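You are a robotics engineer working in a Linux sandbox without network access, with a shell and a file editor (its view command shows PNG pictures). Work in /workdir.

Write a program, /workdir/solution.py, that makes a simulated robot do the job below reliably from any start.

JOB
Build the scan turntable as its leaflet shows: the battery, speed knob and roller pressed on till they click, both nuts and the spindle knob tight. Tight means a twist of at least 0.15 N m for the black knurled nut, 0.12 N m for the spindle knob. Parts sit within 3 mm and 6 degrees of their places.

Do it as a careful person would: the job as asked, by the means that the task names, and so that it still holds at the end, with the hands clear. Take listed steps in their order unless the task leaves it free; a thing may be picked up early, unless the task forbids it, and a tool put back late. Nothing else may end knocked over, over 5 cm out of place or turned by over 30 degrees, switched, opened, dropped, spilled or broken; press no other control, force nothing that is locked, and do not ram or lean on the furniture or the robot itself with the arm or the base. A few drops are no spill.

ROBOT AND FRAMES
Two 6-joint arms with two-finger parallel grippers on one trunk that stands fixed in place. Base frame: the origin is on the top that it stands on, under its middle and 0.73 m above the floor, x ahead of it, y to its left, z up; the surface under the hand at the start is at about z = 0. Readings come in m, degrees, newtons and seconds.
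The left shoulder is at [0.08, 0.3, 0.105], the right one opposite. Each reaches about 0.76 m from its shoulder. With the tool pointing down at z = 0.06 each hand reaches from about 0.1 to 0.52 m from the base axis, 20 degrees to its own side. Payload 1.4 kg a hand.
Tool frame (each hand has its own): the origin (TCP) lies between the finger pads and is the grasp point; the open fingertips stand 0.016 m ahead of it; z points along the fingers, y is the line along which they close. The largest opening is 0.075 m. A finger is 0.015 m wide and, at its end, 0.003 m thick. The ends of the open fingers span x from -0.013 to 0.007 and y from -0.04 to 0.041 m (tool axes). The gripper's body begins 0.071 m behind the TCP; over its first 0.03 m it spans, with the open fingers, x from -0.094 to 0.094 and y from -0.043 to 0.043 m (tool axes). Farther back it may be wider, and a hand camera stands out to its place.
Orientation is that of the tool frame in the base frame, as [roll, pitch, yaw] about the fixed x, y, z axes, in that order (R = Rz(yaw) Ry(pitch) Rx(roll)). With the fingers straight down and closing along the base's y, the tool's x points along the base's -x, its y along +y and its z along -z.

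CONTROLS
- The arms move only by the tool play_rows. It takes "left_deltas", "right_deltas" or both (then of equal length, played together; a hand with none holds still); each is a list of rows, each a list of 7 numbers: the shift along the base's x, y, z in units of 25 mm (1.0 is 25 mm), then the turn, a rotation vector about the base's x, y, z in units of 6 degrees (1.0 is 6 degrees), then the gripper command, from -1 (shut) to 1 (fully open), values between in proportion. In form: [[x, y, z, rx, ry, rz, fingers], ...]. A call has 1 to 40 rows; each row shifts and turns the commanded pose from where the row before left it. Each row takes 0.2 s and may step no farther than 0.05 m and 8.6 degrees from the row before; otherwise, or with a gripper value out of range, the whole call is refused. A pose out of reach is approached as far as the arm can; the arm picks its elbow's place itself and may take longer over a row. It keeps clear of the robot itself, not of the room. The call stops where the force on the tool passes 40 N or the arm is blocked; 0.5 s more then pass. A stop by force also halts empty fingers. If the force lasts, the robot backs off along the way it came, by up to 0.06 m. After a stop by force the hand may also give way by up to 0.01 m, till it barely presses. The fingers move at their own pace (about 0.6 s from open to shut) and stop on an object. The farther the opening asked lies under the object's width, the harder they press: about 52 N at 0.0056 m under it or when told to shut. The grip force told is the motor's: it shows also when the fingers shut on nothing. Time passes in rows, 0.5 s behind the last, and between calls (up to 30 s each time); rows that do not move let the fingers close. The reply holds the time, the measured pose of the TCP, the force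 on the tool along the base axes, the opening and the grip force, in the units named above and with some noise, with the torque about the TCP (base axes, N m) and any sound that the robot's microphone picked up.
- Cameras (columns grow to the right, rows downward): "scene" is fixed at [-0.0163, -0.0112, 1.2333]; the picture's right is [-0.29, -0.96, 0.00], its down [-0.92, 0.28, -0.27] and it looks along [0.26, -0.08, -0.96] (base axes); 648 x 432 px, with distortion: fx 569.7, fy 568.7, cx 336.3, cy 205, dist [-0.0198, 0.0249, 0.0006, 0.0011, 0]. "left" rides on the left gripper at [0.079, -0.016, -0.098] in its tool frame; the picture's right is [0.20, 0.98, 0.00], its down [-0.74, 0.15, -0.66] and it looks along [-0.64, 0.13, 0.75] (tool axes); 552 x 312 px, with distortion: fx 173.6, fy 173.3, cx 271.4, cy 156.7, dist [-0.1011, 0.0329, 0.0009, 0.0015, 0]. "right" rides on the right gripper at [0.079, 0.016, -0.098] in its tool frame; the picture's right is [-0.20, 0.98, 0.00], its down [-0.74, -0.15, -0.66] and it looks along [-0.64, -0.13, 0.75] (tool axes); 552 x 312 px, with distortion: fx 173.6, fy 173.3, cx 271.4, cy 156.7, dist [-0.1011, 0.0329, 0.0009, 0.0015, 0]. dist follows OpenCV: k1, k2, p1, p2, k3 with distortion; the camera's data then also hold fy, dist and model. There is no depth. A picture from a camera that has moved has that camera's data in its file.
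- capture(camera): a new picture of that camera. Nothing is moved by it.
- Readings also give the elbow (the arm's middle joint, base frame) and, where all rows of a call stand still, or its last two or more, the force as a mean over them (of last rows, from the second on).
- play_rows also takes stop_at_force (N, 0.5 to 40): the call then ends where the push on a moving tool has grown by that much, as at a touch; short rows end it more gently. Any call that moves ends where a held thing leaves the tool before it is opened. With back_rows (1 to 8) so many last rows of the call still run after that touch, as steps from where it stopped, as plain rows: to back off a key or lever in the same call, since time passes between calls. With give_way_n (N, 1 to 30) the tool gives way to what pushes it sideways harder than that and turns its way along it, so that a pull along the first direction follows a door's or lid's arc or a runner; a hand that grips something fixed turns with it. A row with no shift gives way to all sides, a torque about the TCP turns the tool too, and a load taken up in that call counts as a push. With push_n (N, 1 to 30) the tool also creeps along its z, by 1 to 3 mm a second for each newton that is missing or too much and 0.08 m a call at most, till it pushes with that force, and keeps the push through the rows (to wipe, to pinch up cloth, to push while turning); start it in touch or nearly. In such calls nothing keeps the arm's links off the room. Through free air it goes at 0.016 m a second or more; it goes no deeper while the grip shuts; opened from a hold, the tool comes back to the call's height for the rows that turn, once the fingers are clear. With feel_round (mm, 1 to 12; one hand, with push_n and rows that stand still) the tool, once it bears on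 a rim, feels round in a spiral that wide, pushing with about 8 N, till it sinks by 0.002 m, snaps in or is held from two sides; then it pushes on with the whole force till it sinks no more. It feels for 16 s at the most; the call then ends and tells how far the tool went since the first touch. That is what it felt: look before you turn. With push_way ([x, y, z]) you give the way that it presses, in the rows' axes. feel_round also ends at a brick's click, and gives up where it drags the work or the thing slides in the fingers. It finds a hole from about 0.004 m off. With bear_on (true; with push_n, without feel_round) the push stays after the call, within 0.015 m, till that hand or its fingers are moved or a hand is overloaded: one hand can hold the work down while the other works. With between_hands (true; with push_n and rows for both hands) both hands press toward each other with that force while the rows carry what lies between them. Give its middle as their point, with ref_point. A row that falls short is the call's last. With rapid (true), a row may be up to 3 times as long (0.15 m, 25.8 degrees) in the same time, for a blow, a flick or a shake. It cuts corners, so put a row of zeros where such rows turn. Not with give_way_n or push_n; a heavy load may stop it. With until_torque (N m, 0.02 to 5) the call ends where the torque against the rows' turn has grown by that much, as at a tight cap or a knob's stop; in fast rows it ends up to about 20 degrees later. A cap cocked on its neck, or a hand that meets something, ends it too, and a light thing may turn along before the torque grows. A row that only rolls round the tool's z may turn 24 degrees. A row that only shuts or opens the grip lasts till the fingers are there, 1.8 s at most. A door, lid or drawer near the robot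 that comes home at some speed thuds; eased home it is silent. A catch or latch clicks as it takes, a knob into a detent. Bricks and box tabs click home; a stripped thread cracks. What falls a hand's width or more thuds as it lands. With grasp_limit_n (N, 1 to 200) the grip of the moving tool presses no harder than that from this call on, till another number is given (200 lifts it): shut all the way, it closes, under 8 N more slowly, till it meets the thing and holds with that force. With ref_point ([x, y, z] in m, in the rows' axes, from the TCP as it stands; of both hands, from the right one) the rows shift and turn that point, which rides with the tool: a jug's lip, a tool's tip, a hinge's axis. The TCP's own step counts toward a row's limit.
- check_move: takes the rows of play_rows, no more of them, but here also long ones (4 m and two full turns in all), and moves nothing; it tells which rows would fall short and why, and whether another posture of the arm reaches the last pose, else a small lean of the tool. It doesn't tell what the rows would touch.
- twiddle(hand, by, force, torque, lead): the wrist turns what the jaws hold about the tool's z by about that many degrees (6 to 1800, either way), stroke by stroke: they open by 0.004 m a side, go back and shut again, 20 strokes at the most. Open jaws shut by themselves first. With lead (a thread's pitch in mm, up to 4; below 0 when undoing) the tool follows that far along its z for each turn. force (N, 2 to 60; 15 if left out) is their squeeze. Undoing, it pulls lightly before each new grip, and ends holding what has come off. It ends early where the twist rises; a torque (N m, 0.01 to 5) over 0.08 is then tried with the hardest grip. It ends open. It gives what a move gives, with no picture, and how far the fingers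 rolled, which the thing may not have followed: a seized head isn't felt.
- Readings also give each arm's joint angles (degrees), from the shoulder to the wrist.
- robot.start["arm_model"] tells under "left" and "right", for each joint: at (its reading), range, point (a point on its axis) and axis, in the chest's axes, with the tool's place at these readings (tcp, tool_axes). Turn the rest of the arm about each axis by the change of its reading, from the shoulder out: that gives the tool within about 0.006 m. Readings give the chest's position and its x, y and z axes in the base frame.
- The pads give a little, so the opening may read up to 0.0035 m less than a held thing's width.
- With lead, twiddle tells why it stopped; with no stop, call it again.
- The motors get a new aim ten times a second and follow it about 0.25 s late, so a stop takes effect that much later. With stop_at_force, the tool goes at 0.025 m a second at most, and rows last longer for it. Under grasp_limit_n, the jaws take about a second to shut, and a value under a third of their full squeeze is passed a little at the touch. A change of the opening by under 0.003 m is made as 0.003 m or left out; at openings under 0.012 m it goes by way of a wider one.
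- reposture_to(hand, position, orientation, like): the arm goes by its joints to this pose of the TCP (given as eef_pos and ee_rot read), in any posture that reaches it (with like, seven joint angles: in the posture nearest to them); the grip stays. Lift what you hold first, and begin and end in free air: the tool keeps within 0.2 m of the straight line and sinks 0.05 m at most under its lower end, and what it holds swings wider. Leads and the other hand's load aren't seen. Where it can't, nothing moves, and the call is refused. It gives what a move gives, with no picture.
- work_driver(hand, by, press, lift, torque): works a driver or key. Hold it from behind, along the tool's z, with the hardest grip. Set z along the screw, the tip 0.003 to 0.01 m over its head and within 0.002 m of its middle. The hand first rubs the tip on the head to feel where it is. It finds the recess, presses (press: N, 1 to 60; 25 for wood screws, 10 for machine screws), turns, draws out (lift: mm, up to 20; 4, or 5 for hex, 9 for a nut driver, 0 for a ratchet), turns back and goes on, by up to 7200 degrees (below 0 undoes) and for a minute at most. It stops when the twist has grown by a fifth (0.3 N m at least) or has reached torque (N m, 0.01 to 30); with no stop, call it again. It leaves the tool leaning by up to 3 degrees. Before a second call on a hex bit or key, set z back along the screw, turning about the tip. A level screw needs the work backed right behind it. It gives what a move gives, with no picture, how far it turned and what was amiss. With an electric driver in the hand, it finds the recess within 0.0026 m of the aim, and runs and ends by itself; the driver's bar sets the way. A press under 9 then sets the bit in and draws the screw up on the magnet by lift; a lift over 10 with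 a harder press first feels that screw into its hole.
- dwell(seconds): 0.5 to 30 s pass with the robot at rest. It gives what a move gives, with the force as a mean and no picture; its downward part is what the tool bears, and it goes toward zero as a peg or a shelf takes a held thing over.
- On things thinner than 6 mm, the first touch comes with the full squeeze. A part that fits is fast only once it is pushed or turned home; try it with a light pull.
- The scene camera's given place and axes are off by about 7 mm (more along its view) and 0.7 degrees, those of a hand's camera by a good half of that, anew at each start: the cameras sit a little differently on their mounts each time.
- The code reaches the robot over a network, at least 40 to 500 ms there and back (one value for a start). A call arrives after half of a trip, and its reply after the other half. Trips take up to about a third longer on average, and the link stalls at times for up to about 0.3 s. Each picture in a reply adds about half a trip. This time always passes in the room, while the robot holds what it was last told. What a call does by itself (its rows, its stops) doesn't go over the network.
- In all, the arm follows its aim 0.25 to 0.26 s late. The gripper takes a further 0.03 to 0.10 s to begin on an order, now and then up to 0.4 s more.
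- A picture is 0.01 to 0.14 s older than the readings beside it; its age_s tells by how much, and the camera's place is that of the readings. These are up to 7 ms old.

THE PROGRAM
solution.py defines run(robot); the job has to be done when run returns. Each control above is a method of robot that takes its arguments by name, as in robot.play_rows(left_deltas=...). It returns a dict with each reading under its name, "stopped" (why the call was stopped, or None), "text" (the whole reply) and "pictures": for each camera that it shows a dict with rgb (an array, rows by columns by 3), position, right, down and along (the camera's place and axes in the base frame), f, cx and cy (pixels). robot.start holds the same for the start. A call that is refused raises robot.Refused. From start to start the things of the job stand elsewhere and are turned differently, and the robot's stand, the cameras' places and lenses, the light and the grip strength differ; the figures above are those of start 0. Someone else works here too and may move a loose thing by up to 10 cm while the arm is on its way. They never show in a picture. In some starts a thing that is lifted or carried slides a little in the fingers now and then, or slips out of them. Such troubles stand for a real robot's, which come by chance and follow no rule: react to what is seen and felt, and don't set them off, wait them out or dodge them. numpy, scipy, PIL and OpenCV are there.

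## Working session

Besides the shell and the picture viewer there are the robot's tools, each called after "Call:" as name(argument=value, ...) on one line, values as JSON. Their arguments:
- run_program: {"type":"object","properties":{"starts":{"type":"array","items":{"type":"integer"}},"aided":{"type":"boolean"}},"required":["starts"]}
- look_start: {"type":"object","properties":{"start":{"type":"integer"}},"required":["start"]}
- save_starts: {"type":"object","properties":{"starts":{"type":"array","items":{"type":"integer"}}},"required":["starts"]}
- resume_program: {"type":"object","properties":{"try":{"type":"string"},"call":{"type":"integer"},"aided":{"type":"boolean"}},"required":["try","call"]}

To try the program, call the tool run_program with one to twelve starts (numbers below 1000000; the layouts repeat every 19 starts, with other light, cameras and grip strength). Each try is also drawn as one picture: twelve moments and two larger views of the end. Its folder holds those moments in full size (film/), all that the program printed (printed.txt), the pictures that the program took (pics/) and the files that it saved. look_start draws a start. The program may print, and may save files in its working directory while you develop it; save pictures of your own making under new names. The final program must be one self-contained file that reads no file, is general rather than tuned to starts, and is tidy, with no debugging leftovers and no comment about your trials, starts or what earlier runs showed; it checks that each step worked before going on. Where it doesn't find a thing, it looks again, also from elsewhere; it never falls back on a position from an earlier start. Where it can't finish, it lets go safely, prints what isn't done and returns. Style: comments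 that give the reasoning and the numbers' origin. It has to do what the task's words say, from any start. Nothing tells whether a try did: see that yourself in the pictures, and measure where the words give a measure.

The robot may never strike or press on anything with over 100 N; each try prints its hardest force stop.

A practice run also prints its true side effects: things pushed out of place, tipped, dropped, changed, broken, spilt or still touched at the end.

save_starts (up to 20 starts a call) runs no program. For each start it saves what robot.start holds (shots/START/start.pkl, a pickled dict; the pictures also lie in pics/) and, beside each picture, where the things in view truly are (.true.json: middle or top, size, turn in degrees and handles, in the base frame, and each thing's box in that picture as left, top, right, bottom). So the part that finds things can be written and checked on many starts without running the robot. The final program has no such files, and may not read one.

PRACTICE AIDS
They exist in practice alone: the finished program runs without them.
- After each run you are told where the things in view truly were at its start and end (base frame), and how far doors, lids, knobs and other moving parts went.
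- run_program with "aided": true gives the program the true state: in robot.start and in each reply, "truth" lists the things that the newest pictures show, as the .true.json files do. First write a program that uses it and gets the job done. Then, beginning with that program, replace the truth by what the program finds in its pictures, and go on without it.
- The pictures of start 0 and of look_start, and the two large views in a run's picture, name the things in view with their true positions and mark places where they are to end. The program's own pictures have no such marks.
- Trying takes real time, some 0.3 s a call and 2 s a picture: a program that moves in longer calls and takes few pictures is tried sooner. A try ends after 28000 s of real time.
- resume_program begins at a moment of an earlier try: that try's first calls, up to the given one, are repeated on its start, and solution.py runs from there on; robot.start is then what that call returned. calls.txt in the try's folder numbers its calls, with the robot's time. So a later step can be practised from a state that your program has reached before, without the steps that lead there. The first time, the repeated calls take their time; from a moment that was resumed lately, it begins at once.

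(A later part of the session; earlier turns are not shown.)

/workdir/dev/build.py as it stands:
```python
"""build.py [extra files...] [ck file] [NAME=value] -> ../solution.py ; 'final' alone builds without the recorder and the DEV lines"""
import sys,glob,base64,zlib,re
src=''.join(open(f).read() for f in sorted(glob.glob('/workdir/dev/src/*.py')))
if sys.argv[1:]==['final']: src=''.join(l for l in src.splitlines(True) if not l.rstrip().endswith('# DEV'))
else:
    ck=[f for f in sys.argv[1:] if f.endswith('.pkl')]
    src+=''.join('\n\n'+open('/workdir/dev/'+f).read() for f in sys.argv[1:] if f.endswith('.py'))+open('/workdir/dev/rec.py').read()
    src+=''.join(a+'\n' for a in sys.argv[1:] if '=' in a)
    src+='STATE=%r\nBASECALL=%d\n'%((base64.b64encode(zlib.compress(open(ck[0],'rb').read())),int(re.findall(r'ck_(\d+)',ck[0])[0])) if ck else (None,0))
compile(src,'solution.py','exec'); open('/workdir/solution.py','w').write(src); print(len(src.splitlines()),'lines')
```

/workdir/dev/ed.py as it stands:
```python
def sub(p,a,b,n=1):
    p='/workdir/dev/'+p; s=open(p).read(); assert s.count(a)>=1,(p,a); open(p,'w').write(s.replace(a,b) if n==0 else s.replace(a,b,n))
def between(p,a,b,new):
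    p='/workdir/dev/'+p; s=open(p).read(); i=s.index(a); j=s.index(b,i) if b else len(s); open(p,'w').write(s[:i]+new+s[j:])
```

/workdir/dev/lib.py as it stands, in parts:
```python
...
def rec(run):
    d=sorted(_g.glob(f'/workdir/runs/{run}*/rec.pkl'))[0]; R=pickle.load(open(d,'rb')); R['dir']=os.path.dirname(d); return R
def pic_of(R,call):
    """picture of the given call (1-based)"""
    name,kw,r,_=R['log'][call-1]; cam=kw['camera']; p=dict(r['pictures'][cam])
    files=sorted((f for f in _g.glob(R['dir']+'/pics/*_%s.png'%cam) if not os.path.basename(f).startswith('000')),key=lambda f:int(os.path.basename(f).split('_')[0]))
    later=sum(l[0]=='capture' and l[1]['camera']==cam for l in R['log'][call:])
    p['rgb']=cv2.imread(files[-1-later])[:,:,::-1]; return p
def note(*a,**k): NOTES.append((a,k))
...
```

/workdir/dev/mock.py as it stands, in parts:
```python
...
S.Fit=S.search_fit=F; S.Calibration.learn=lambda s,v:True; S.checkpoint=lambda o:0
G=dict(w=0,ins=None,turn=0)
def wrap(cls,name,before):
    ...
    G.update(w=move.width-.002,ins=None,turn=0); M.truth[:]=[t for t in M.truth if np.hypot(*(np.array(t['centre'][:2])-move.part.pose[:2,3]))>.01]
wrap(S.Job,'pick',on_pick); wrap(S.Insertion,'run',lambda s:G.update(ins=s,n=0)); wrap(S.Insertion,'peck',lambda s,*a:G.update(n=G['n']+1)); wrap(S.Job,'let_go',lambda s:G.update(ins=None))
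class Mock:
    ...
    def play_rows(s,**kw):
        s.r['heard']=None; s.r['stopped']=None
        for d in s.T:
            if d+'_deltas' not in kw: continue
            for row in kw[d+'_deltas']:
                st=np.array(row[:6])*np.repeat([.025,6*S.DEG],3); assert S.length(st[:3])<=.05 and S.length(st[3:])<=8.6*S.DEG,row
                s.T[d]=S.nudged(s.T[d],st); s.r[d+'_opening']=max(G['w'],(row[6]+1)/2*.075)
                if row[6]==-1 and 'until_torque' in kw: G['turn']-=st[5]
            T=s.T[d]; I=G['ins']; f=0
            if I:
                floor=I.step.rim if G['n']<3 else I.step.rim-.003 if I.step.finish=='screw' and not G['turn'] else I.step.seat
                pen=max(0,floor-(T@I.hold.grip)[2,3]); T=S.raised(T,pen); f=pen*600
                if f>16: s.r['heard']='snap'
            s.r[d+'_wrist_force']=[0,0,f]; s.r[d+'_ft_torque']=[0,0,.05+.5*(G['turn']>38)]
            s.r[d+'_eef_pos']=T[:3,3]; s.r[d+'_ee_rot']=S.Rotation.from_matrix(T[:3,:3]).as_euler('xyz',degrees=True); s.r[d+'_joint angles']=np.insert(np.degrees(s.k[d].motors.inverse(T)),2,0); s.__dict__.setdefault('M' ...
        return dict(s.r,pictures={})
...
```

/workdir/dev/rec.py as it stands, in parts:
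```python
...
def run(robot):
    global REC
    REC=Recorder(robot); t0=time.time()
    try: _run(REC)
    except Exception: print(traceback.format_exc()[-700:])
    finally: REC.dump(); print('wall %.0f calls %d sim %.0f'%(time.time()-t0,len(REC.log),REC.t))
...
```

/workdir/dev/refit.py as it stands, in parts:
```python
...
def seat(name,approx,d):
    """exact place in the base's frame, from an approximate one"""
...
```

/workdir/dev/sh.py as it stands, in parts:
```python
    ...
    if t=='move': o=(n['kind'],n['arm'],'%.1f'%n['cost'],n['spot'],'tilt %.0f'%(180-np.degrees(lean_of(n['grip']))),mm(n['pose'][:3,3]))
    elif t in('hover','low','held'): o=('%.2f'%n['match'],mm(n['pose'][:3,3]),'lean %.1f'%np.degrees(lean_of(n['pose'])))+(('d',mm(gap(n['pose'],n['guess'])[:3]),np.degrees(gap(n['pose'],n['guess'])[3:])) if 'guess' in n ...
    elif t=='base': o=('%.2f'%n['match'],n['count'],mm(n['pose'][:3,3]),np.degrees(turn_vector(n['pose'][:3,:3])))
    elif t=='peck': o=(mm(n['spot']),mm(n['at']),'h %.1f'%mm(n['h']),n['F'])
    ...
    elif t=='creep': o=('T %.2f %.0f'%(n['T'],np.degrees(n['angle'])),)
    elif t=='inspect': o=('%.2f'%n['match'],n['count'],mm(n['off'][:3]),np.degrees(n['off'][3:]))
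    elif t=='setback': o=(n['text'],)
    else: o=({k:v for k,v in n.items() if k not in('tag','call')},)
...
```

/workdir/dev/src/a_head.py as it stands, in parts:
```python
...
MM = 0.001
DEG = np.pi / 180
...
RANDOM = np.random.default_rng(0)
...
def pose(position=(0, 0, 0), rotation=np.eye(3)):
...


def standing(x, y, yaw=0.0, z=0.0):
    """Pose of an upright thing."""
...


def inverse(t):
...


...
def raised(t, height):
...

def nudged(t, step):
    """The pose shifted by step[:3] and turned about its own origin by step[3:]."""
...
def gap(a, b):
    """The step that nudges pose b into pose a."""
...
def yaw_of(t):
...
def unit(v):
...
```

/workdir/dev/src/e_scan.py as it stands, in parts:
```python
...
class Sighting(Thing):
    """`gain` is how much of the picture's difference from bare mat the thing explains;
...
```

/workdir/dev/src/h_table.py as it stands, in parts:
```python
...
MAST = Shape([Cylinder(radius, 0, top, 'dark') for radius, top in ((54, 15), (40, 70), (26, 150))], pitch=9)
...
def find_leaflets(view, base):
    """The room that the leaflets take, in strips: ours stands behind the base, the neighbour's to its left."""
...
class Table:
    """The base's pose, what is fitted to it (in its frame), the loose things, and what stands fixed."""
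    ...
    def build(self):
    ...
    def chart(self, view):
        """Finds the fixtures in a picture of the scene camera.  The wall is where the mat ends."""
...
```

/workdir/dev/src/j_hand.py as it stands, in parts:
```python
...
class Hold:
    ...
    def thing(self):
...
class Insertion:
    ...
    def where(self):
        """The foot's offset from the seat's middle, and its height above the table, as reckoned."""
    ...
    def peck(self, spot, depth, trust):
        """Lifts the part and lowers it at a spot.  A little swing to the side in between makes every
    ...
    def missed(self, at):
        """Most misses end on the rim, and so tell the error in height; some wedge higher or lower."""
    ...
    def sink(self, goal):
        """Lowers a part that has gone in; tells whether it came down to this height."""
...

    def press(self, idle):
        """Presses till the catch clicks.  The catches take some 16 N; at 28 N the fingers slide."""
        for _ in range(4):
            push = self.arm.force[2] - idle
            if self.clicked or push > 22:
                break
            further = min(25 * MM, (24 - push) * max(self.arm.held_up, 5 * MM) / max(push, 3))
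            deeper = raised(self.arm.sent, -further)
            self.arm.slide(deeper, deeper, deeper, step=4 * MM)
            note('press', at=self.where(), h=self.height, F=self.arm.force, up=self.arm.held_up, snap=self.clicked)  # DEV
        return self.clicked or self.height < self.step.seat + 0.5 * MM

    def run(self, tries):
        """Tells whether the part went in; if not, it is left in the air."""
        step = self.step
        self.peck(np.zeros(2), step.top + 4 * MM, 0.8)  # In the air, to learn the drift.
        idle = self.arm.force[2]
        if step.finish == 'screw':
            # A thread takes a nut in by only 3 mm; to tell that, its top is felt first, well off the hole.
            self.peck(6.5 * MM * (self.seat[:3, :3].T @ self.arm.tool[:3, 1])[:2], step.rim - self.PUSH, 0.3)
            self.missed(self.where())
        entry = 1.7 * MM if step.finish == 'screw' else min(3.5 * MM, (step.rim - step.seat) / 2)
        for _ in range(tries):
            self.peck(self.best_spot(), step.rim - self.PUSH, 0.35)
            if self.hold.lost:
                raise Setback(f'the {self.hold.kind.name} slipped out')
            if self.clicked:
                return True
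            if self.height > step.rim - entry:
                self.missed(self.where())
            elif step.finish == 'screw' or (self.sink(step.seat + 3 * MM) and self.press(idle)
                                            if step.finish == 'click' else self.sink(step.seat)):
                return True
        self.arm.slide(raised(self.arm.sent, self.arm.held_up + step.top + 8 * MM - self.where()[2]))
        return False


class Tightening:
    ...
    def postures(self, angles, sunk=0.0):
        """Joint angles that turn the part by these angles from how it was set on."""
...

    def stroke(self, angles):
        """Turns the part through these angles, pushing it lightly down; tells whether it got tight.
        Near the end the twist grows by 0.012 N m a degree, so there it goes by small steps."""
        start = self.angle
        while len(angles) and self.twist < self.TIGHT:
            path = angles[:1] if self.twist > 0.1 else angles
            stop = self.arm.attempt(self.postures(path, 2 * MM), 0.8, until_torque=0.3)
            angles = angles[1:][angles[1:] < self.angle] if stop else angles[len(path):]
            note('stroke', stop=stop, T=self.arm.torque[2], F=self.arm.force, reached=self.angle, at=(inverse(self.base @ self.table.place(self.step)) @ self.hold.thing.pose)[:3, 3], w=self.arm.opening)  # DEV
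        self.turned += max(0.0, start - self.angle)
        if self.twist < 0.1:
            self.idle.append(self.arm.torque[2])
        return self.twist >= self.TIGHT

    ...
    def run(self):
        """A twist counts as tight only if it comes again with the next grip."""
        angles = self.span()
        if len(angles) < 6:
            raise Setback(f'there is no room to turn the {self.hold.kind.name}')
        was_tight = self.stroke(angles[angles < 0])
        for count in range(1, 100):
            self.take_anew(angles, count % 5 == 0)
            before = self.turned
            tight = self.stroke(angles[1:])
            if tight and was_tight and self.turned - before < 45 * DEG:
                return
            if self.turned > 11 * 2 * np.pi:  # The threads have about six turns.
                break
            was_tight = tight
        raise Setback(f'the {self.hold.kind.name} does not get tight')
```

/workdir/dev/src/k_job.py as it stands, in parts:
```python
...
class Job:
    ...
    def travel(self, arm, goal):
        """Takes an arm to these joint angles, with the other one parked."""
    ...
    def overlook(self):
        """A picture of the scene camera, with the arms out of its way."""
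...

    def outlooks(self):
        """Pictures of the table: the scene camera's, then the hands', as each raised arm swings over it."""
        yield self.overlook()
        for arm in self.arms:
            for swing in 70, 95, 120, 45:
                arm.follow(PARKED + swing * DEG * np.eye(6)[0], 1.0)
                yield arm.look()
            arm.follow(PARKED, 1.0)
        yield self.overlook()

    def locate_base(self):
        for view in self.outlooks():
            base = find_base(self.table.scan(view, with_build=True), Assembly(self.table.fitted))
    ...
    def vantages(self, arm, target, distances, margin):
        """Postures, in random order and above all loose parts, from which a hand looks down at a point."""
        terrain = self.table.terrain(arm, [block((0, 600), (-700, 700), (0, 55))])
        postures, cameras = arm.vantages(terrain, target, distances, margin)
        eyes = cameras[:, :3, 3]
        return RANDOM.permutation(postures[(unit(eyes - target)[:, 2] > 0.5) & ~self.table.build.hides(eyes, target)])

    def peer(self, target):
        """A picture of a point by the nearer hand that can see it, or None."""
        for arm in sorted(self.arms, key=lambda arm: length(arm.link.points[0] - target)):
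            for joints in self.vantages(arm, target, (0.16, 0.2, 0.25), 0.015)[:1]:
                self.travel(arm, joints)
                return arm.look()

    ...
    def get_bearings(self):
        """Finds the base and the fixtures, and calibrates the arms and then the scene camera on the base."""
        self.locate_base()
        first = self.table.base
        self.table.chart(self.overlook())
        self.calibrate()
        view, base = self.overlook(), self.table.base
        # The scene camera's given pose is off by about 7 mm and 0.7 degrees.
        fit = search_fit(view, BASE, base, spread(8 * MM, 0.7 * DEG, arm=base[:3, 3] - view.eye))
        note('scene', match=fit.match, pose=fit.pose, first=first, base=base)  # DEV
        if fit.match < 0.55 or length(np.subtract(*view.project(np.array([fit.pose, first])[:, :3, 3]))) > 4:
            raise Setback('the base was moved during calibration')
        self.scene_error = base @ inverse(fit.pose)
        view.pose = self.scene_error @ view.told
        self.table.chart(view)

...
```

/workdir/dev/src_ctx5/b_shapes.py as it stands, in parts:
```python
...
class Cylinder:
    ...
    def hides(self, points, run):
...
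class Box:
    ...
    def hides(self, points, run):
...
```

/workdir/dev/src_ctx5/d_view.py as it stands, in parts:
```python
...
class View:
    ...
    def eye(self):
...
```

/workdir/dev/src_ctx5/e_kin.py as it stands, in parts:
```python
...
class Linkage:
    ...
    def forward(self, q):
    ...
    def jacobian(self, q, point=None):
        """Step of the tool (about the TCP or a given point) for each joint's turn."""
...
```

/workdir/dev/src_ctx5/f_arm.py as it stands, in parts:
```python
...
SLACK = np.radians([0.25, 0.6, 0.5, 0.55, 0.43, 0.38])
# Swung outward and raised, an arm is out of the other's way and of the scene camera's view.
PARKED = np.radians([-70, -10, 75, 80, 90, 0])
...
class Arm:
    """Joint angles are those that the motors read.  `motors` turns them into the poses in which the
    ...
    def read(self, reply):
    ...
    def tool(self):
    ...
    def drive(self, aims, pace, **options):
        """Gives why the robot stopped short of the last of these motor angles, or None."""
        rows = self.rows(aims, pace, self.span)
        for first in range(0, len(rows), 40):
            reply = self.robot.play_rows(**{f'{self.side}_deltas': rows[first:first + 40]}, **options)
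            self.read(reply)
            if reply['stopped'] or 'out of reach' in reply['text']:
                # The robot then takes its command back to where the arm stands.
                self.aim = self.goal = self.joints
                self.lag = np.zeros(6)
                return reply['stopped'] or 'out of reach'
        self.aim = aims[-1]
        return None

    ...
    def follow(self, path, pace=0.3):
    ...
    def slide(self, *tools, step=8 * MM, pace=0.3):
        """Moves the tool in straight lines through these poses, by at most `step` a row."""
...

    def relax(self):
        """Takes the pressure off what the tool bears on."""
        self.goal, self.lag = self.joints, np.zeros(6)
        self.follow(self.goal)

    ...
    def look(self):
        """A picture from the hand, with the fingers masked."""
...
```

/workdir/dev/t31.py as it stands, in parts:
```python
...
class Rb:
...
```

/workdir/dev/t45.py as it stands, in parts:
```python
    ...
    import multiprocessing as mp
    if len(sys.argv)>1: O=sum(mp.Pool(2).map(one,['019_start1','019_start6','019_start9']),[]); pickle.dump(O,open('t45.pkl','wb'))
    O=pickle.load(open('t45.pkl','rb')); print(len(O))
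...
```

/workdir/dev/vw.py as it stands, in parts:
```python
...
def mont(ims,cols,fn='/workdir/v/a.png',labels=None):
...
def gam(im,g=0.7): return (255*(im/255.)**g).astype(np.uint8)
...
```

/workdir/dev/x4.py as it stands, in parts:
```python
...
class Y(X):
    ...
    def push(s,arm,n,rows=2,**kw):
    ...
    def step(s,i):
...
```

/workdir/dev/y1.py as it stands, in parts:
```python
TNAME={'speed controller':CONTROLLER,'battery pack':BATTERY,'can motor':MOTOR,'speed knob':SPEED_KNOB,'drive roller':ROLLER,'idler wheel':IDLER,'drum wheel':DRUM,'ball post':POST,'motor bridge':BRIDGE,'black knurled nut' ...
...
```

```bash
cd /workdir/dev; python - <<'EOF'
from ed import *
sub('mock.py',"G=dict(w=0","""def _stock(s,view):
    s.overview=type('O',(),dict(is_bare=lambda *a:True))()
    if not hasattr(s,'once'): s.once=1; s.loose=[S.Sighting(S.TNAME[t['name']],S.standing(*t['centre'][:2],np.radians(t['yaw']))) for t in M.truth if t['name'] in S.TNAME]
def _exam(s,view,c):
    for t in s.loose: t.worth,t.doubt=1.5,np.eye(6)
S.Table.take_stock=_stock; S.Table.examine=_exam; S.find_base=lambda *a:[S.standing(*b['centre'][:2],np.radians(b['yaw'])) for b in M.truth if 'base' in b['name']][0]
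S.Table.chart=lambda s,v:setattr(s,'fixtures',S.MAST.pieces+S.find_leaflets(v,s.base))
G=dict(w=0""")
sub('mock.py',"wrap(S.Insertion,'run',lambda s:","wrap(S.Insertion,'run',lambda s,*a:")
sub('mock.py',"s.r[d+'_ft_torque']=[0,0,.05+.5*(G['turn']>38)]","s.r[d+'_ft_torque']=[0,0,.05+.5*(G['turn']>38 and 'until_torque' in kw)]")
EOF
time python mock.py 3 9 2>&1 | tail -30
```

```text
Trying anew: the nut does not get tight.
Trying anew: no loose nut is to be seen.
Trying anew: no loose nut is to be seen.
Trying anew: no loose nut is to be seen.
Trying anew: no loose nut is to be seen.
Trying anew: no loose nut is to be seen.
Trying anew: no loose nut is to be seen.
Trying anew: no loose nut is to be seen.
Trying anew: no loose nut is to be seen.
Trying anew: no loose nut is to be seen.
Trying anew: no loose nut is to be seen.
281 nut rr p5 s58 T0.55; un(REC)
         ~~~~^^^^^
  File "/workdir/solution.py", line 2092, in run
    s.run()
    ~~~~~^^
  File "/workdir/solution.py", line 2080, in run
    for step in STEPS[s.done:LAST]: s.work(step); s.done+=1
                                    ~~~~~~^^^^^^
  File "/workdir/solution.py", line 2076, in work
    try: super().work(step)
         ~~~~~~~~~~~~^^^^^^
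  File "/workdir/solution.py", line 2056, in work
    self.persist(lambda setbacks: self.advance(step, setbacks), 12)
    ~~~~~~~~~~~~^^^^^^^^^^^^^^^^^^^^^^^^^^^^^^^^^^^^^^^^^^^^^^^^^^^
  File "/workdir/solution.py", line 2036, in persist
    raise Setback('there were too many setbacks')
solution.Setback: there were too many setbacks

wall 56 calls 1133 sim 0
real	1m54.160s
user	1m42.073s
sys	0m11.075s
```

```bash
cd /workdir/dev; python - <<'EOF'
from ed import *
p='src/j_hand.py'
sub(p,"def stroke(self, angles):","def stroke(self, angles, near_end=False):")
sub(p,"path = angles[:1] if self.twist > 0.1 else angles","path = angles[:1] if near_end or self.twist > 0.1 else angles")
sub(p,"tight = self.stroke(angles[1:])","tight = self.stroke(angles[1:], was_tight)")
sub('rec.py',"print(traceback.format_exc()[-700:])","print(' | '.join(l.strip() for l in traceback.format_exc().splitlines() if l.strip('~^ '))[-420:])")
EOF
python build.py y1.py; (python mock.py 3 > /tmp/m3.txt 2>&1 &  python mock.py 9 > /tmp/m9.txt 2>&1; wait); cat /tmp/m3.txt /tmp/m9.txt
```

```text
2137 lines
== start 3
37 ller l p2 m90; 58 tery l p2; 80 otor r p2 m90; 102 knob l p2; 124 ller r p2; 146 dler l p2 m90; 168 drum r p2 m90; 193 post r p2 m90; 215 post r p2 m90; 237 post r p2 m90; 259 idge l p2 m90; 282 nut r p2 s18 T0.55; 361 nut r p2 s18 T0.55; 440 tter r p2 m90; 463 knob r p2 s18 T0.55; 542  peg r p2 m90; 564  peg r p2 m90; 586  peg r p2 m90; wall 13 calls 610 sim 0
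== start 9
37 ller l p2 m90; 58 tery l p2; 80 otor r p2 m90; 102 knob l p2; 124 ller l p2; [156 0] route lacks 9
146 dler l p2 m90; 168 drum l p2 m90; 192 post r p2 m90; 214 post r p2 m90; 236 post r p2 m90; 258 idge l p2 m90; 281 nut r p2 s18 T0.55; 360 nut r p2 s22 T0.55; 453 tter r p2 m90; 476 knob r p2 s18 T0.55; 555  peg r p2 m90; 577  peg r p2 m90; 599  peg l p2 m90; wall 14 calls 623 sim 0
```

```bash
cd /workdir/dev; python build.py y1.py LAST=2
```

```text
2138 lines
```

Call:
run_program(starts=[2], aided=true)

```text
start 2: the program ran to its end; ended at 132 s after 92 calls; force stops 0; side effects: none; picture: runs/021_start2/film.png
truly, at the start (base frame, m): turntable base middle [0.407, -0.095, 0.048], turned -90.0 degrees; speed controller middle [0.336, 0.227, 0.016], turned 17.0 degrees; can motor middle [0.51, -0.185, 0.02], turned -131.0 degrees; idler wheel middle [0.564, 0.163, 0.006], turned -167.0 degrees; drum wheel middle [0.421, 0.149, 0.011], turned -90.0 degrees; ball post middle [0.32, 0.079, 0.026], turned -107.0 degrees; ball post middle [0.191, -0.306, 0.026], turned 132.0 degrees; motor bridge middle [0.142, 0.015, 0.005], turned -13.0 degrees; scan platter middle [0.446, -0.308, 0.011], turned -85.0 degrees; marker peg middle [0.293, -0.233, 0.022], turned -22.0 degrees; marker peg middle [0.37, 0.067, 0.022], turned 81.0 degrees; marker peg middle [0.294, -0.174, 0.022], turned 53.0 degrees; battery pack middle [0.636, 0.218, 0.01], turned 94.0 degrees; speed knob middle [0.199, 0.002, 0.008], turned -26.0 degrees; drive roller middle [0.202, -0.068, 0.007], turned -123.0 degrees; black knurled nut middle [0.317, 0.137, 0.008], turned 177.0 degrees
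truly, at the end (base frame, m): turntable base middle [0.407, -0.095, 0.048], turned -90.0 degrees; speed controller middle [0.336, 0.227, 0.016], turned 17.0 degrees; can motor middle [0.51, -0.185, 0.02], turned -131.0 degrees; idler wheel middle [0.564, 0.163, 0.006], turned -167.0 degrees; drum wheel middle [0.421, 0.149, 0.011], turned -90.0 degrees; ball post middle [0.32, 0.079, 0.026], turned -107.0 degrees; ball post middle [0.52, -0.414, 0.026], turned -52.0 degrees; ball post middle [0.191, -0.306, 0.026], turned 132.0 degrees; motor bridge middle [0.142, 0.015, 0.005], turned -13.0 degrees; scan platter middle [0.446, -0.308, 0.011], turned -85.0 degrees; marker peg middle [0.293, -0.233, 0.022], turned -22.0 degrees; marker peg middle [0.37, 0.067, 0.022], turned 81.0 degrees; marker peg middle [0.294, -0.174, 0.022], turned 53.0 degrees; battery pack middle [0.636, 0.218, 0.01], turned 94.0 degrees; speed knob middle [0.199, 0.002, 0.008], turned -26.0 degrees; drive roller middle [0.202, -0.068, 0.007], turned -123.0 degrees
Trying anew: the left hand does not recognise the base.
Trying anew: the left hand does not recognise the base.
Trying anew: the left hand does not recognise the base.
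e "solution.py", line 2122, in run | try: _run(REC) | File "solution.py", line 2092, in run | s.run() | File "solution.py", line 2079, in run | if not STATE: s.prepare() | File "solution.py", line 2053, in prepare | self.persist(lambda setbacks: self.get_bearings() or True, 3) | File "solution.py", line 2036, in persist | raise Setback('there were too many setbacks') | <run_path>.Setback: there were too many setbacks
wall 114 calls 92 sim 131
```

```bash
cd /workdir/dev; python - <<'EOF'
from lib import *
R=rec('021_start2')
print([(n['call'],[(round(float(m),2),p[:2,3],round(np.degrees(yaw_of(p)))) for m,p in n['fits']]) for n in R['notes'] if n['tag']=='find_base'][0])
C=[i+1 for i,l in enumerate(R['log']) if l[0]=='capture'][:12]; print(C)
mont([cv2.resize(gam(pic_of(R,c)['rgb']),(330,200)) for c in C],3,labels=[str(c) for c in C])
EOF
```

```text
(3, [(0.37, array([ 0.34, -0.54]), 0), (0.36, array([ 0.41, -0.08]), 90), (0.16, array([ 0.62, -0.55]), 0), (0.39, array([ 0.34, -0.55]), 180), (0.78, array([ 0.41, -0.08]), -90), (0.18, array([ 0.62, -0.55]), 180)])
[3, 4, 6, 8, 10, 12, 14, 16, 18, 20, 22, 24]
```

View /workdir/v/a.png

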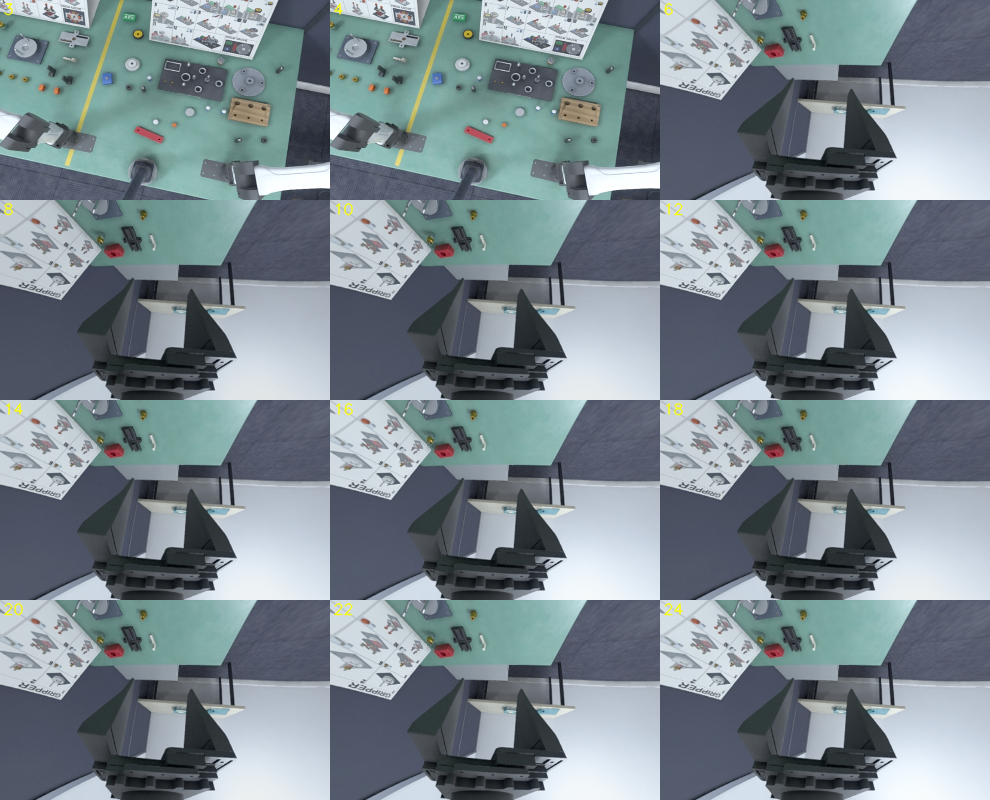

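```bash
cd /workdir/dev; python - <<'EOF'
from t31 import *
a=Arm(Rb(2),'right'); print(np.degrees(a.link.low),np.degrees(a.link.high))
for q in PARKED,np.radians([0,-10,75,88,90,0]),np.radians([0,5,80,88,90,0]),np.radians([0,15,70,88,90,0]):
    T=a.link.forward(q); C=T@a.mount; print(T[:3,3],C[:3,3],C[:3,2])
EOF
```

```text
[-148.  -88.    2.  -88.    2. -118.] [173. 118. 175.  88. 178. 118.]
[ 0.15 -0.56  0.3 ] [ 0.13 -0.44  0.34] [ 0.2  -0.95 -0.25]
[ 0.3  -0.3   0.29] [ 0.19 -0.28  0.34] [ 0.92 -0.13 -0.38]
[ 0.33 -0.3   0.21] [ 0.24 -0.28  0.29] [ 0.73 -0.13 -0.67]
[ 0.37 -0.3   0.2 ] [ 0.28 -0.28  0.29] [ 0.73 -0.13 -0.67]
```

```bash
cd /workdir/dev; python - <<'EOF'
from ed import *
p='src/k_job.py'
sub(p,'''            for swing in 70, 95, 120, 45:
                arm.follow(PARKED + swing * DEG * np.eye(6)[0], 1.0)
''','''            for swing in 0, 25, 50:
                arm.follow(np.radians([swing, 0, 80, 85, 90, 0]), 1.0)
''')
sub(p,'''        eyes = cameras[:, :3, 3]
        return RANDOM.permutation(postures[(unit(eyes - target)[:, 2] > 0.5) & ~self.table.build.hides(eyes, target)])''','''        return RANDOM.permutation(postures[unit(cameras[:, :3, 3] - target)[:, 2] > 0.5])''')
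sub(p,'''            for joints in self.vantages(arm, target, (0.16, 0.2, 0.25), 0.015)[:1]:
                self.travel(arm, joints)
                return arm.look()''','''            for joints in self.vantages(arm, target, (0.16, 0.2, 0.25), 0.015):
                if not self.table.build.hides(target[None], (arm.link.forward(joints) @ arm.mount)[:3, 3])[0]:
                    self.travel(arm, joints)
                    return arm.look()''')
sub(p,'''        self.locate_base()
        first = self.table.base
        self.table.chart(self.overlook())
''','''        view = self.overlook()
        self.locate_base(view)
        first = self.table.base
        self.table.chart(view)
''')
sub(p,'''    def outlooks(self):
        """Pictures of the table: the scene camera's, then the hands', as each raised arm swings over it."""
        yield self.overlook()
''','''    def outlooks(self):
        """Pictures of the table by the hands, as each raised arm swings over it."""
''')
sub(p,'''            arm.follow(PARKED, 1.0)
        yield self.overlook()

    def locate_base(self):
        for view in self.outlooks():''','''            arm.follow(PARKED, 1.0)

    def locate_base(self, overview):
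        for view in itertools.chain([overview], self.outlooks()):''')
sub(p,"            self.locate_base()\n","            self.locate_base(view)\n")
EOF
python build.py y1.py LAST=2
```

```text
2137 lines
```

Call:
run_program(starts=[2], aided=true)

```text
start 2: the program ran to its end; ended at 247 s after 93 calls; force stops 0; side effects: none; picture: runs/022_start2/film.png
truly, at the start (base frame, m): turntable base middle [0.407, -0.095, 0.048], turned -90.0 degrees; speed controller middle [0.336, 0.227, 0.016], turned 17.0 degrees; can motor middle [0.51, -0.185, 0.02], turned -131.0 degrees; idler wheel middle [0.564, 0.163, 0.006], turned -167.0 degrees; drum wheel middle [0.421, 0.149, 0.011], turned -90.0 degrees; ball post middle [0.32, 0.079, 0.026], turned -107.0 degrees; ball post middle [0.191, -0.306, 0.026], turned 132.0 degrees; motor bridge middle [0.142, 0.015, 0.005], turned -13.0 degrees; scan platter middle [0.446, -0.308, 0.011], turned -85.0 degrees; marker peg middle [0.293, -0.233, 0.022], turned -22.0 degrees; marker peg middle [0.37, 0.067, 0.022], turned 81.0 degrees; marker peg middle [0.294, -0.174, 0.022], turned 53.0 degrees; battery pack middle [0.636, 0.218, 0.01], turned 94.0 degrees; speed knob middle [0.199, 0.002, 0.008], turned -26.0 degrees; drive roller middle [0.202, -0.068, 0.007], turned -123.0 degrees; black knurled nut middle [0.317, 0.137, 0.008], turned 177.0 degrees
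truly, at the end (base frame, m): turntable base middle [0.407, -0.095, 0.048], turned -90.0 degrees; speed controller middle [0.373, -0.008, 0.03], turned -90.0 degrees; can motor middle [0.51, -0.185, 0.02], turned -131.0 degrees; idler wheel middle [0.564, 0.163, 0.006], turned -167.0 degrees; drum wheel middle [0.421, 0.149, 0.011], turned -90.0 degrees; ball post middle [0.32, 0.079, 0.026], turned -107.0 degrees; ball post middle [0.52, -0.414, 0.026], turned -52.0 degrees; ball post middle [0.191, -0.306, 0.026], turned 132.0 degrees; motor bridge middle [0.142, 0.015, 0.005], turned -13.0 degrees; scan platter middle [0.446, -0.308, 0.011], turned -85.0 degrees; marker peg middle [0.293, -0.233, 0.022], turned -22.0 degrees; marker peg middle [0.37, 0.067, 0.022], turned 81.0 degrees; marker peg middle [0.294, -0.174, 0.022], turned 53.0 degrees; battery pack middle [0.445, -0.007, 0.024], turned 90.0 degrees; speed knob middle [0.199, 0.002, 0.008], turned -26.0 degrees; drive roller middle [0.202, -0.068, 0.007], turned -123.0 degrees
38 ller l p2 m92; 59 tery l p7; wall 135 calls 93 sim 246
```

```bash
cd /workdir/dev; python - <<'EOF'
from ed import *
sub('sh.py',"    elif t=='move'" if 0 else "    elif t=='base':","""    elif t=='ident': o=(n['was'][-5:],'%.2f'%n['worth'],'>',n['kind'][-5:],'s%.2f m%.2f'%(n['score'],n['match']),mm(n['pose'][:3,3]),'d',mm(gap(n['pose'],n['guess'])[:3]))
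    elif t=='stock': o=(' '.join('%s%.0f(%.0f,%.0f)'%(k.replace('spindle ','S').split()[-1][:3],w*100,*mm(p[:2,3])) for k,p,w in n['loose']),'clutter',' '.join('(%.0f,%.0f)'%tuple(mm(c[:2])) for c in n['clutter']))
    elif t=='base':""")
sub('sh.py',"o=('%.2f'%n['match'],mm(n['pose'][:3,3]),'lean","o=('%.2f'%n['match']+('/%.2f'%n['m0'] if 'm0' in n else ''),mm(n['pose'][:3,3]),'lean")
sub('sh.py',"o=('%.2f'%n['match'],n['count'],mm(n['off']","o=('%.2f/%.2f'%(n['match'],n['m1']),n['count'],mm(n['off']")
sub('sh.py',"    elif t=='setback'","    elif t=='scene': o=('%.2f'%n['match'],mm(n['pose'][:3,3]),mm(n['first'][:3,3]),mm(n['base'][:3,3]))\n    elif t=='find_base': o=([round(float(m),2) for m,_ in n['fits']],)\n    elif t=='setback'")
EOF
python sh.py 022_start2 0 99
```

```text
3 find_base [0.37, 0.36, 0.16, 0.39, 0.78, 0.18]
38 scene 0.79 [413.3 -79.5  -4.8] [413.3 -79.7   0. ] [408.3 -94.9   0. ]
39 stock bri89(144,15) pla87(448,-309) idl83(566,164) con92(337,228) dru95(420,151) bat76(638,220) rol97(202,-68) rol39(249,463) rol34(236,401) rol35(250,404) Skn80(266,-113) mot87(510,-184) pos47(325,446) nut88(216,-403) Skn31(475,364) nut39(302,369) kno94(199,3) nut88(318,136) Skn31(632,373) peg92(293,-234) pos79(522,-413) peg92(295,-173) peg90(369,68) kno28(682,371) pos80(320,79) pos65(192,-306) kno31(388,382) clutter 
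40 move speed controller left 0.9 None tilt 12 [336.6 227.5  -0. ]
42 ident oller 0.92 > oller s1.84 m0.81 [335.6 228.9  -1.1] d [-1.   1.4 -1.1]
42 ident drum 0.95 > drum s1.95 m0.93 [421.3 150.2  -2.6] d [ 1.1 -0.6 -2.6]
44 low 0.91 [335.7 229.2  -0.3] lean 0.4 d [0.1 0.2 0.9] [ 0.1 -0.2  0. ]
47 held 0.89/0.89 [333.7 231.6  12.7] lean 0.2 d [-0.2 -0.1 -0.2] [ 0.1 -0.2  0. ] w 35.0
49 base 0.87 563 [405.3 -95.8  -0.1] [ -0.2   0.1 -90.1]
51 held 0.84/0.84 [367.7  -3.   26.4] lean 0.8 d [-0.1  1.4 -1. ] [0.2 0.1 0.5] w 35.0
51 base 0.91 463 [405.4 -95.8   0.8] [ -0.4   0.3 -90.1]
52 peck [0. 0.] [ 1.1  1.8 30.1] h 30.0 [ 0.4 -0.2  0.7]
53 peck [0.1 0.1] [ 0.8 -0.1 22.9] h 22.8 [0.5 0.4 7.9]
54 peck [-0.8 -0.1] [ 1.3  0.6 16.2] h 15.5 [1.4 0.1 0.5]
55 sink [ 1.4  0.6 15.1] h 14.4 up 12.1 [ 1.  -0.8  7.5] 0
59 base 0.92 637 [407.6 -94.2   1.3] [ -0.2   0.1 -89.9]
59 inspect 0.92/0.92 238 [-0.3 -0.5  0.7] [-0.1  0.3 -0.4]
61 stock bri89(144,15) dru193(421,150) bat76(638,220) rol39(249,463) rol35(250,404) pos47(325,446) nut39(302,369) nut88(318,136) Skn31(632,373) pla88(448,-309) idl84(566,164) rol97(202,-68) rol34(236,401) Skn81(266,-113) mot87(510,-184) nut88(216,-403) Skn32(475,364) kno94(199,3) peg92(293,-234) pos79(522,-413) peg90(369,68) peg92(295,-173) kno28(682,371) pos80(320,79) pos67(192,-306) kno32(388,382) clutter 
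62 move battery left 3.0 None tilt 30 [637.9 219.6  -0. ]
64 ident ttery 0.76 > ttery s1.74 m0.97 [638.3 219.6   1.9] d [0.4 0.  1.9]
64 ident  knob 0.51 >  knob s0.57 m0.16 [641.1 110.    1.6] d [15.1 -0.5  1.6]
70 low 0.92 [638.8 219.8   2.2] lean 0.7 d [0.4 0.2 0.3] [ 0.2 -0.1  0.1]
73 held 0.95/0.82 [640.1 219.7  14.9] lean 0.9 d [2.6 0.6 0.3] [ 0.1 -0.  -0.2] w 51.2
75 base 0.87 330 [407.6 -95.3   1.2] [ -0.2  -0.2 -89.9]
77 held 0.99/0.99 [444.8  -8.6  34.3] lean 1.8 d [-1.8 -0.4  1.4] [ 0.1 -1.5  0.1] w 51.2
77 base 0.82 630 [407.5 -95.7   0.4] [  0.1   0.2 -89.7]
78 peck [0. 0.] [-0.7 -1.3 28.3] h 28.3 [0.3 0.3 1.6]
79 peck [-0. -0.] [-0.  -1.7 17.2] h 17.2 [1.2 0.2 1.9]
80 peck [ 0.1 -0.1] [ 0.2  0.9 18.8] h 19.7 [0.8 0.3 6.3]
81 peck [ 0.1 -0.7] [-0.1  1.3 18.5] h 19.2 [-1.   0.1  5.3]
82 peck [ 0.1 -0.9] [-0.1 -2.1 16.7] h 17.4 [-1.4  1.2  2.5]
83 peck [ 0.2 -0.7] [ 0.1 -0.1 18. ] h 19.0 [-0.5 -0.9  7.6]
84 peck [ 0.9 -2.3] [ 1.  -2.8 15.6] h 16.6 [-0.1  0.5  0.5]
85 peck [ 0.1 -0.7] [ 0.2 -2.4 14.9] h 15.9 [-0.3 -0.3 -0.4]
86 press [-0.1 -2.7 11.6] h 12.6 up 28.4 [-2.9  1.8 13. ] False
87 press [ 0.5 -4.4  9.7] h 10.7 up 51.4 [-7.3  4.6 19. ] False
88 press [ 1.  -5.5  6.9] h 7.9 up 67.9 [-10.9   7.5  25.3] True
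```

```bash
cd /workdir/dev; cat > t47.py <<'EOF'
from lib import *
X=[];Y=[]
for run in ['019_start1','019_start6','019_start9','022_start2']:
    R=rec(run); rb=type('R',(),dict(start=R['start']))(); A={d:Arm(rb,d) for d in('left','right')}; C={d:A[d].motors.forward(A[d].joints) for d in A}; x=[];y=[]
    for name,kw,r,_ in R['log']:
        if name!='play_rows' or not isinstance(r,dict): continue
        for d,a in A.items():
            if d+'_deltas' not in kw: continue
            for row in kw[d+'_deltas']: C[d]=nudged(C[d],np.array(row[:6])*np.repeat([.025,6*DEG],3))
            a.read(r)
            if r['stopped'] or 'out of reach' in r['text']: C[d]=a.motors.forward(a.joints); continue
            x.append(a.motors.inverse(C[d])-a.joints); y.append(-a.motors.jacobian(a.joints).T@np.r_[a.force,a.torque])
    x,y=np.array(x),np.array(y); ok=np.isfinite(x).all(1); x,y=x[ok],y[ok]
    F=[np.polyfit(x[:,i],y[:,i],1) for i in range(6)]
    print(run,len(x),'K',np.array([f[0] for f in F]),'off',np.array([f[1] for f in F]),'res',np.array([np.std(y[:,i]-np.polyval(F[i],x[:,i])) for i in range(6)]),'sd',y.std(0))
EOF
python t47.py
```

```text
019_start1 198 K [16.68 52.1  47.99 -7.42  6.14  1.62] off [0.08 0.56 0.09 0.07 0.01 0.01] res [0.29 1.06 0.73 0.49 0.12 0.07] sd [0.31 1.32 1.07 0.51 0.13 0.07]
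019_start6 342 K [ 13.32  27.43  34.53 -12.36   0.78   5.42] off [ 0.02  0.59  0.16 -0.03  0.01  0.  ] res [0.32 1.24 0.89 0.57 0.11 0.09] sd [0.33 1.32 1.16 0.61 0.11 0.1 ]
019_start9 172 K [ 6.21 48.86 54.38 -9.38  4.58  2.69] off [-0.02  0.37  0.36  0.07  0.01 -0.01] res [0.26 1.02 0.67 0.44 0.11 0.06] sd [0.26 1.26 1.04 0.47 0.11 0.06]
022_start2 59 K [16.74 63.31 57.98  0.31  3.67  6.63] off [-0.02  0.34  0.18  0.1  -0.01 -0.01] res [0.32 1.24 0.79 0.66 0.12 0.08] sd [0.33 2.06 1.22 0.66 0.13 0.1 ]
```

```bash
cd /workdir/dev; cat >> t47.py <<'EOF'
    big=np.abs(y[:,1])>3.3
    for a_,b_ in list(zip(x[big],y[big]))[:7]: print('  dq',np.degrees(a_),'tau',b_)
EOF
python t47.py | grep dq
```

```text
  dq [ 0.01  1.24  2.41 -3.07 -0.82  0.04] tau [ 0.26  3.99  3.08  0.44 -0.27  0.12]
  dq [ 0.31  2.65  2.82 -3.71  0.26  0.11] tau [0.1  6.3  3.99 0.45 0.05 0.06]
  dq [ 0.31  4.45  3.83 -5.94  0.28  0.05] tau [ 0.83  8.61  4.99 -0.09 -0.02  0.02]
  dq [ 0.37  0.93  1.85 -1.97  0.55  0.51] tau [ 0.81  3.55  2.51  0.54  0.27 -0.1 ]
  dq [ 0.51  0.51  2.43 -2.35  0.65  0.5 ] tau [ 0.71  3.36  2.41  0.18  0.33 -0.07]
  dq [ 0.35  0.85  1.87 -2.06  0.49  0.27] tau [ 1.06  3.3   2.43  0.24  0.2  -0.06]
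  dq [ 0.24  1.05  2.26 -2.43  0.65  0.32] tau [ 0.91  3.58  2.54  0.2   0.28 -0.02]
  dq [-0.14  1.63  2.04 -3.43  0.44 -0.33] tau [ 0.01  3.95  3.06 -0.04 -0.21 -0.  ]
  dq [-0.18  2.71  2.68 -4.38  0.71 -0.39] tau [0.32 5.01 3.84 0.1  0.16 0.11]
  dq [ 0.2   0.97  2.32 -2.29  0.11  0.25] tau [ 0.8   3.44  2.63  0.51 -0.16 -0.18]
  dq [ 0.24  1.26  1.82 -2.1   0.01  0.19] tau [ 0.46  4.09  3.16  0.65 -0.04 -0.2 ]
  dq [ 0.28  1.14  2.07 -2.42 -0.03  0.06] tau [ 0.44  3.34  2.61  0.54 -0.05 -0.15]
  dq [ 0.11  0.91  2.32 -2.66 -0.06  0.02] tau [ 0.56  3.69  2.51  0.23 -0.16 -0.14]
  dq [ 0.28  0.8   1.86 -1.94  0.47  0.19] tau [ 0.24  3.56  2.87  0.71  0.03 -0.15]
  dq [ 0.4   1.31  2.24 -3.14 -0.13  0.69] tau [ 0.26  3.85  2.88  0.32 -0.12  0.05]
  dq [ 0.23  0.93  1.48 -1.93  0.53  0.39] tau [-0.01  3.76  2.72  0.47 -0.02  0.09]
  dq [ 0.26  1.55  1.82 -2.6   0.46  0.48] tau [0.56 4.19 2.85 0.4  0.08 0.1 ]
  dq [-0.06  1.68  1.97 -2.18  0.49 -0.35] tau [0.28 3.84 2.76 0.63 0.06 0.07]
  dq [ 0.22  1.35  2.39 -3.11 -0.1   0.59] tau [ 0.31  3.7   2.76  0.12 -0.16  0.03]
  dq [ 0.23  4.16  3.1  -5.11 -0.11  0.56] tau [ 0.29  6.94  4.7  -0.28 -0.15  0.03]
  dq [-0.16  3.17  1.91 -2.9   0.16 -0.26] tau [-0.21  5.73  3.49  0.23  0.11 -0.07]
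  dq [ 0.24  1.03  1.25 -1.94  0.34  0.29] tau [-0.45  3.31  2.29  0.4  -0.14  0.03]
  dq [ 0.16  2.89  2.15 -3.48 -0.35  0.69] tau [-0.35  5.76  3.17  0.19 -0.09  0.1 ]
  dq [-0.03  5.41  3.11 -5.87 -1.35  1.28] tau [-0.67  8.17  3.62 -0.45 -0.28  0.27]
  dq [-0.27  7.58  3.16 -7.23 -2.29  1.68] tau [-0.78 10.96  4.52 -0.67 -0.43  0.32]
```

```bash
cd /workdir/dev; python - <<'EOF'
from ed import *
sub('src/f_arm.py','# Swung outward','''# N m per radian that a joint is held off its command (from the readings while pressing on the base).
STIFFNESS = np.array([80, 80, 80, 10, 10, 10])
# Swung outward''')
sub('src/f_arm.py','    def relax(self):','''    def push(self, point, force):
        """Presses straight down on a point that the tool bears on.  A command straight below it would
        also push sideways, as the wrist is so much softer than the arm."""
        goal = self.joints - force * self.link.jacobian(self.joints, point[None])[2] / STIFFNESS
        goal = np.clip(goal, self.link.low + 2 * DEG, self.link.high - 2 * DEG)
        self.follow([goal] * 3, 0.2)

    def relax(self):''')
p='src/j_hand.py'
between(p,'    def press(self, idle):','    def run(self, tries)','''    def press(self):
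        """Presses till the catch clicks.  The catches take some 16 N; from 28 N on the fingers slide."""
        for force in 15, 20, 24, 28:
            if not self.clicked:
                self.arm.push(self.hold.thing.pose[:3, 3], force)
                note('press', at=self.where(), h=self.height, F=self.arm.force, up=self.arm.held_up, snap=self.clicked)  # DEV
        self.arm.relax()
        return self.clicked

''')
between(p,'        idle = self.arm.force[2]\n','        for _ in range(tries):','''        shallow = step.finish == 'screw' or step.rim - step.seat < 6 * MM
        if shallow:
            # The part goes in by only 3 mm; to tell that, the rim is felt first, well off the middle.
            self.peck(6.5 * MM * (self.seat[:3, :3].T @ self.arm.tool[:3, 1])[:2], step.rim - self.PUSH, 0.3)
            self.missed(self.where())
        entry = 1.6 * MM if shallow else 3.5 * MM
''')
between(p,"            elif step.finish == 'screw' or","        self.arm.slide(raised(self.arm.sent, self.arm.held_up",'''            elif step.finish == 'click':
                if self.sink(step.seat + 3 * MM) and self.press():
                    return True
            elif step.finish == 'screw' or self.sink(step.seat):
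                return True
''')
sub('mock.py',"f=pen*600\n","f=pen*600\n")
EOF
python build.py y1.py; timeout 200 python mock.py 3
```

```text
2144 lines
== start 3
38 ller l p2 m90; 59 tery l p2; 82 otor r p2 m90; 104 knob l p2; 127 ller r p2; 150 dler l p2 m90; 172 drum r p2 m90; 196 post r p2 m90; 218 post r p2 m90; 240 post r p2 m90; 262 idge l p2 m90; 285 nut r p2 s18 T0.55; 364 nut r p2 s18 T0.55; 443 tter r p2 m90; 466 knob r p2 s18 T0.55; 545  peg r p2 m90; 567  peg r p2 m90; 589  peg r p2 m90; wall 12 calls 613 sim 0
```

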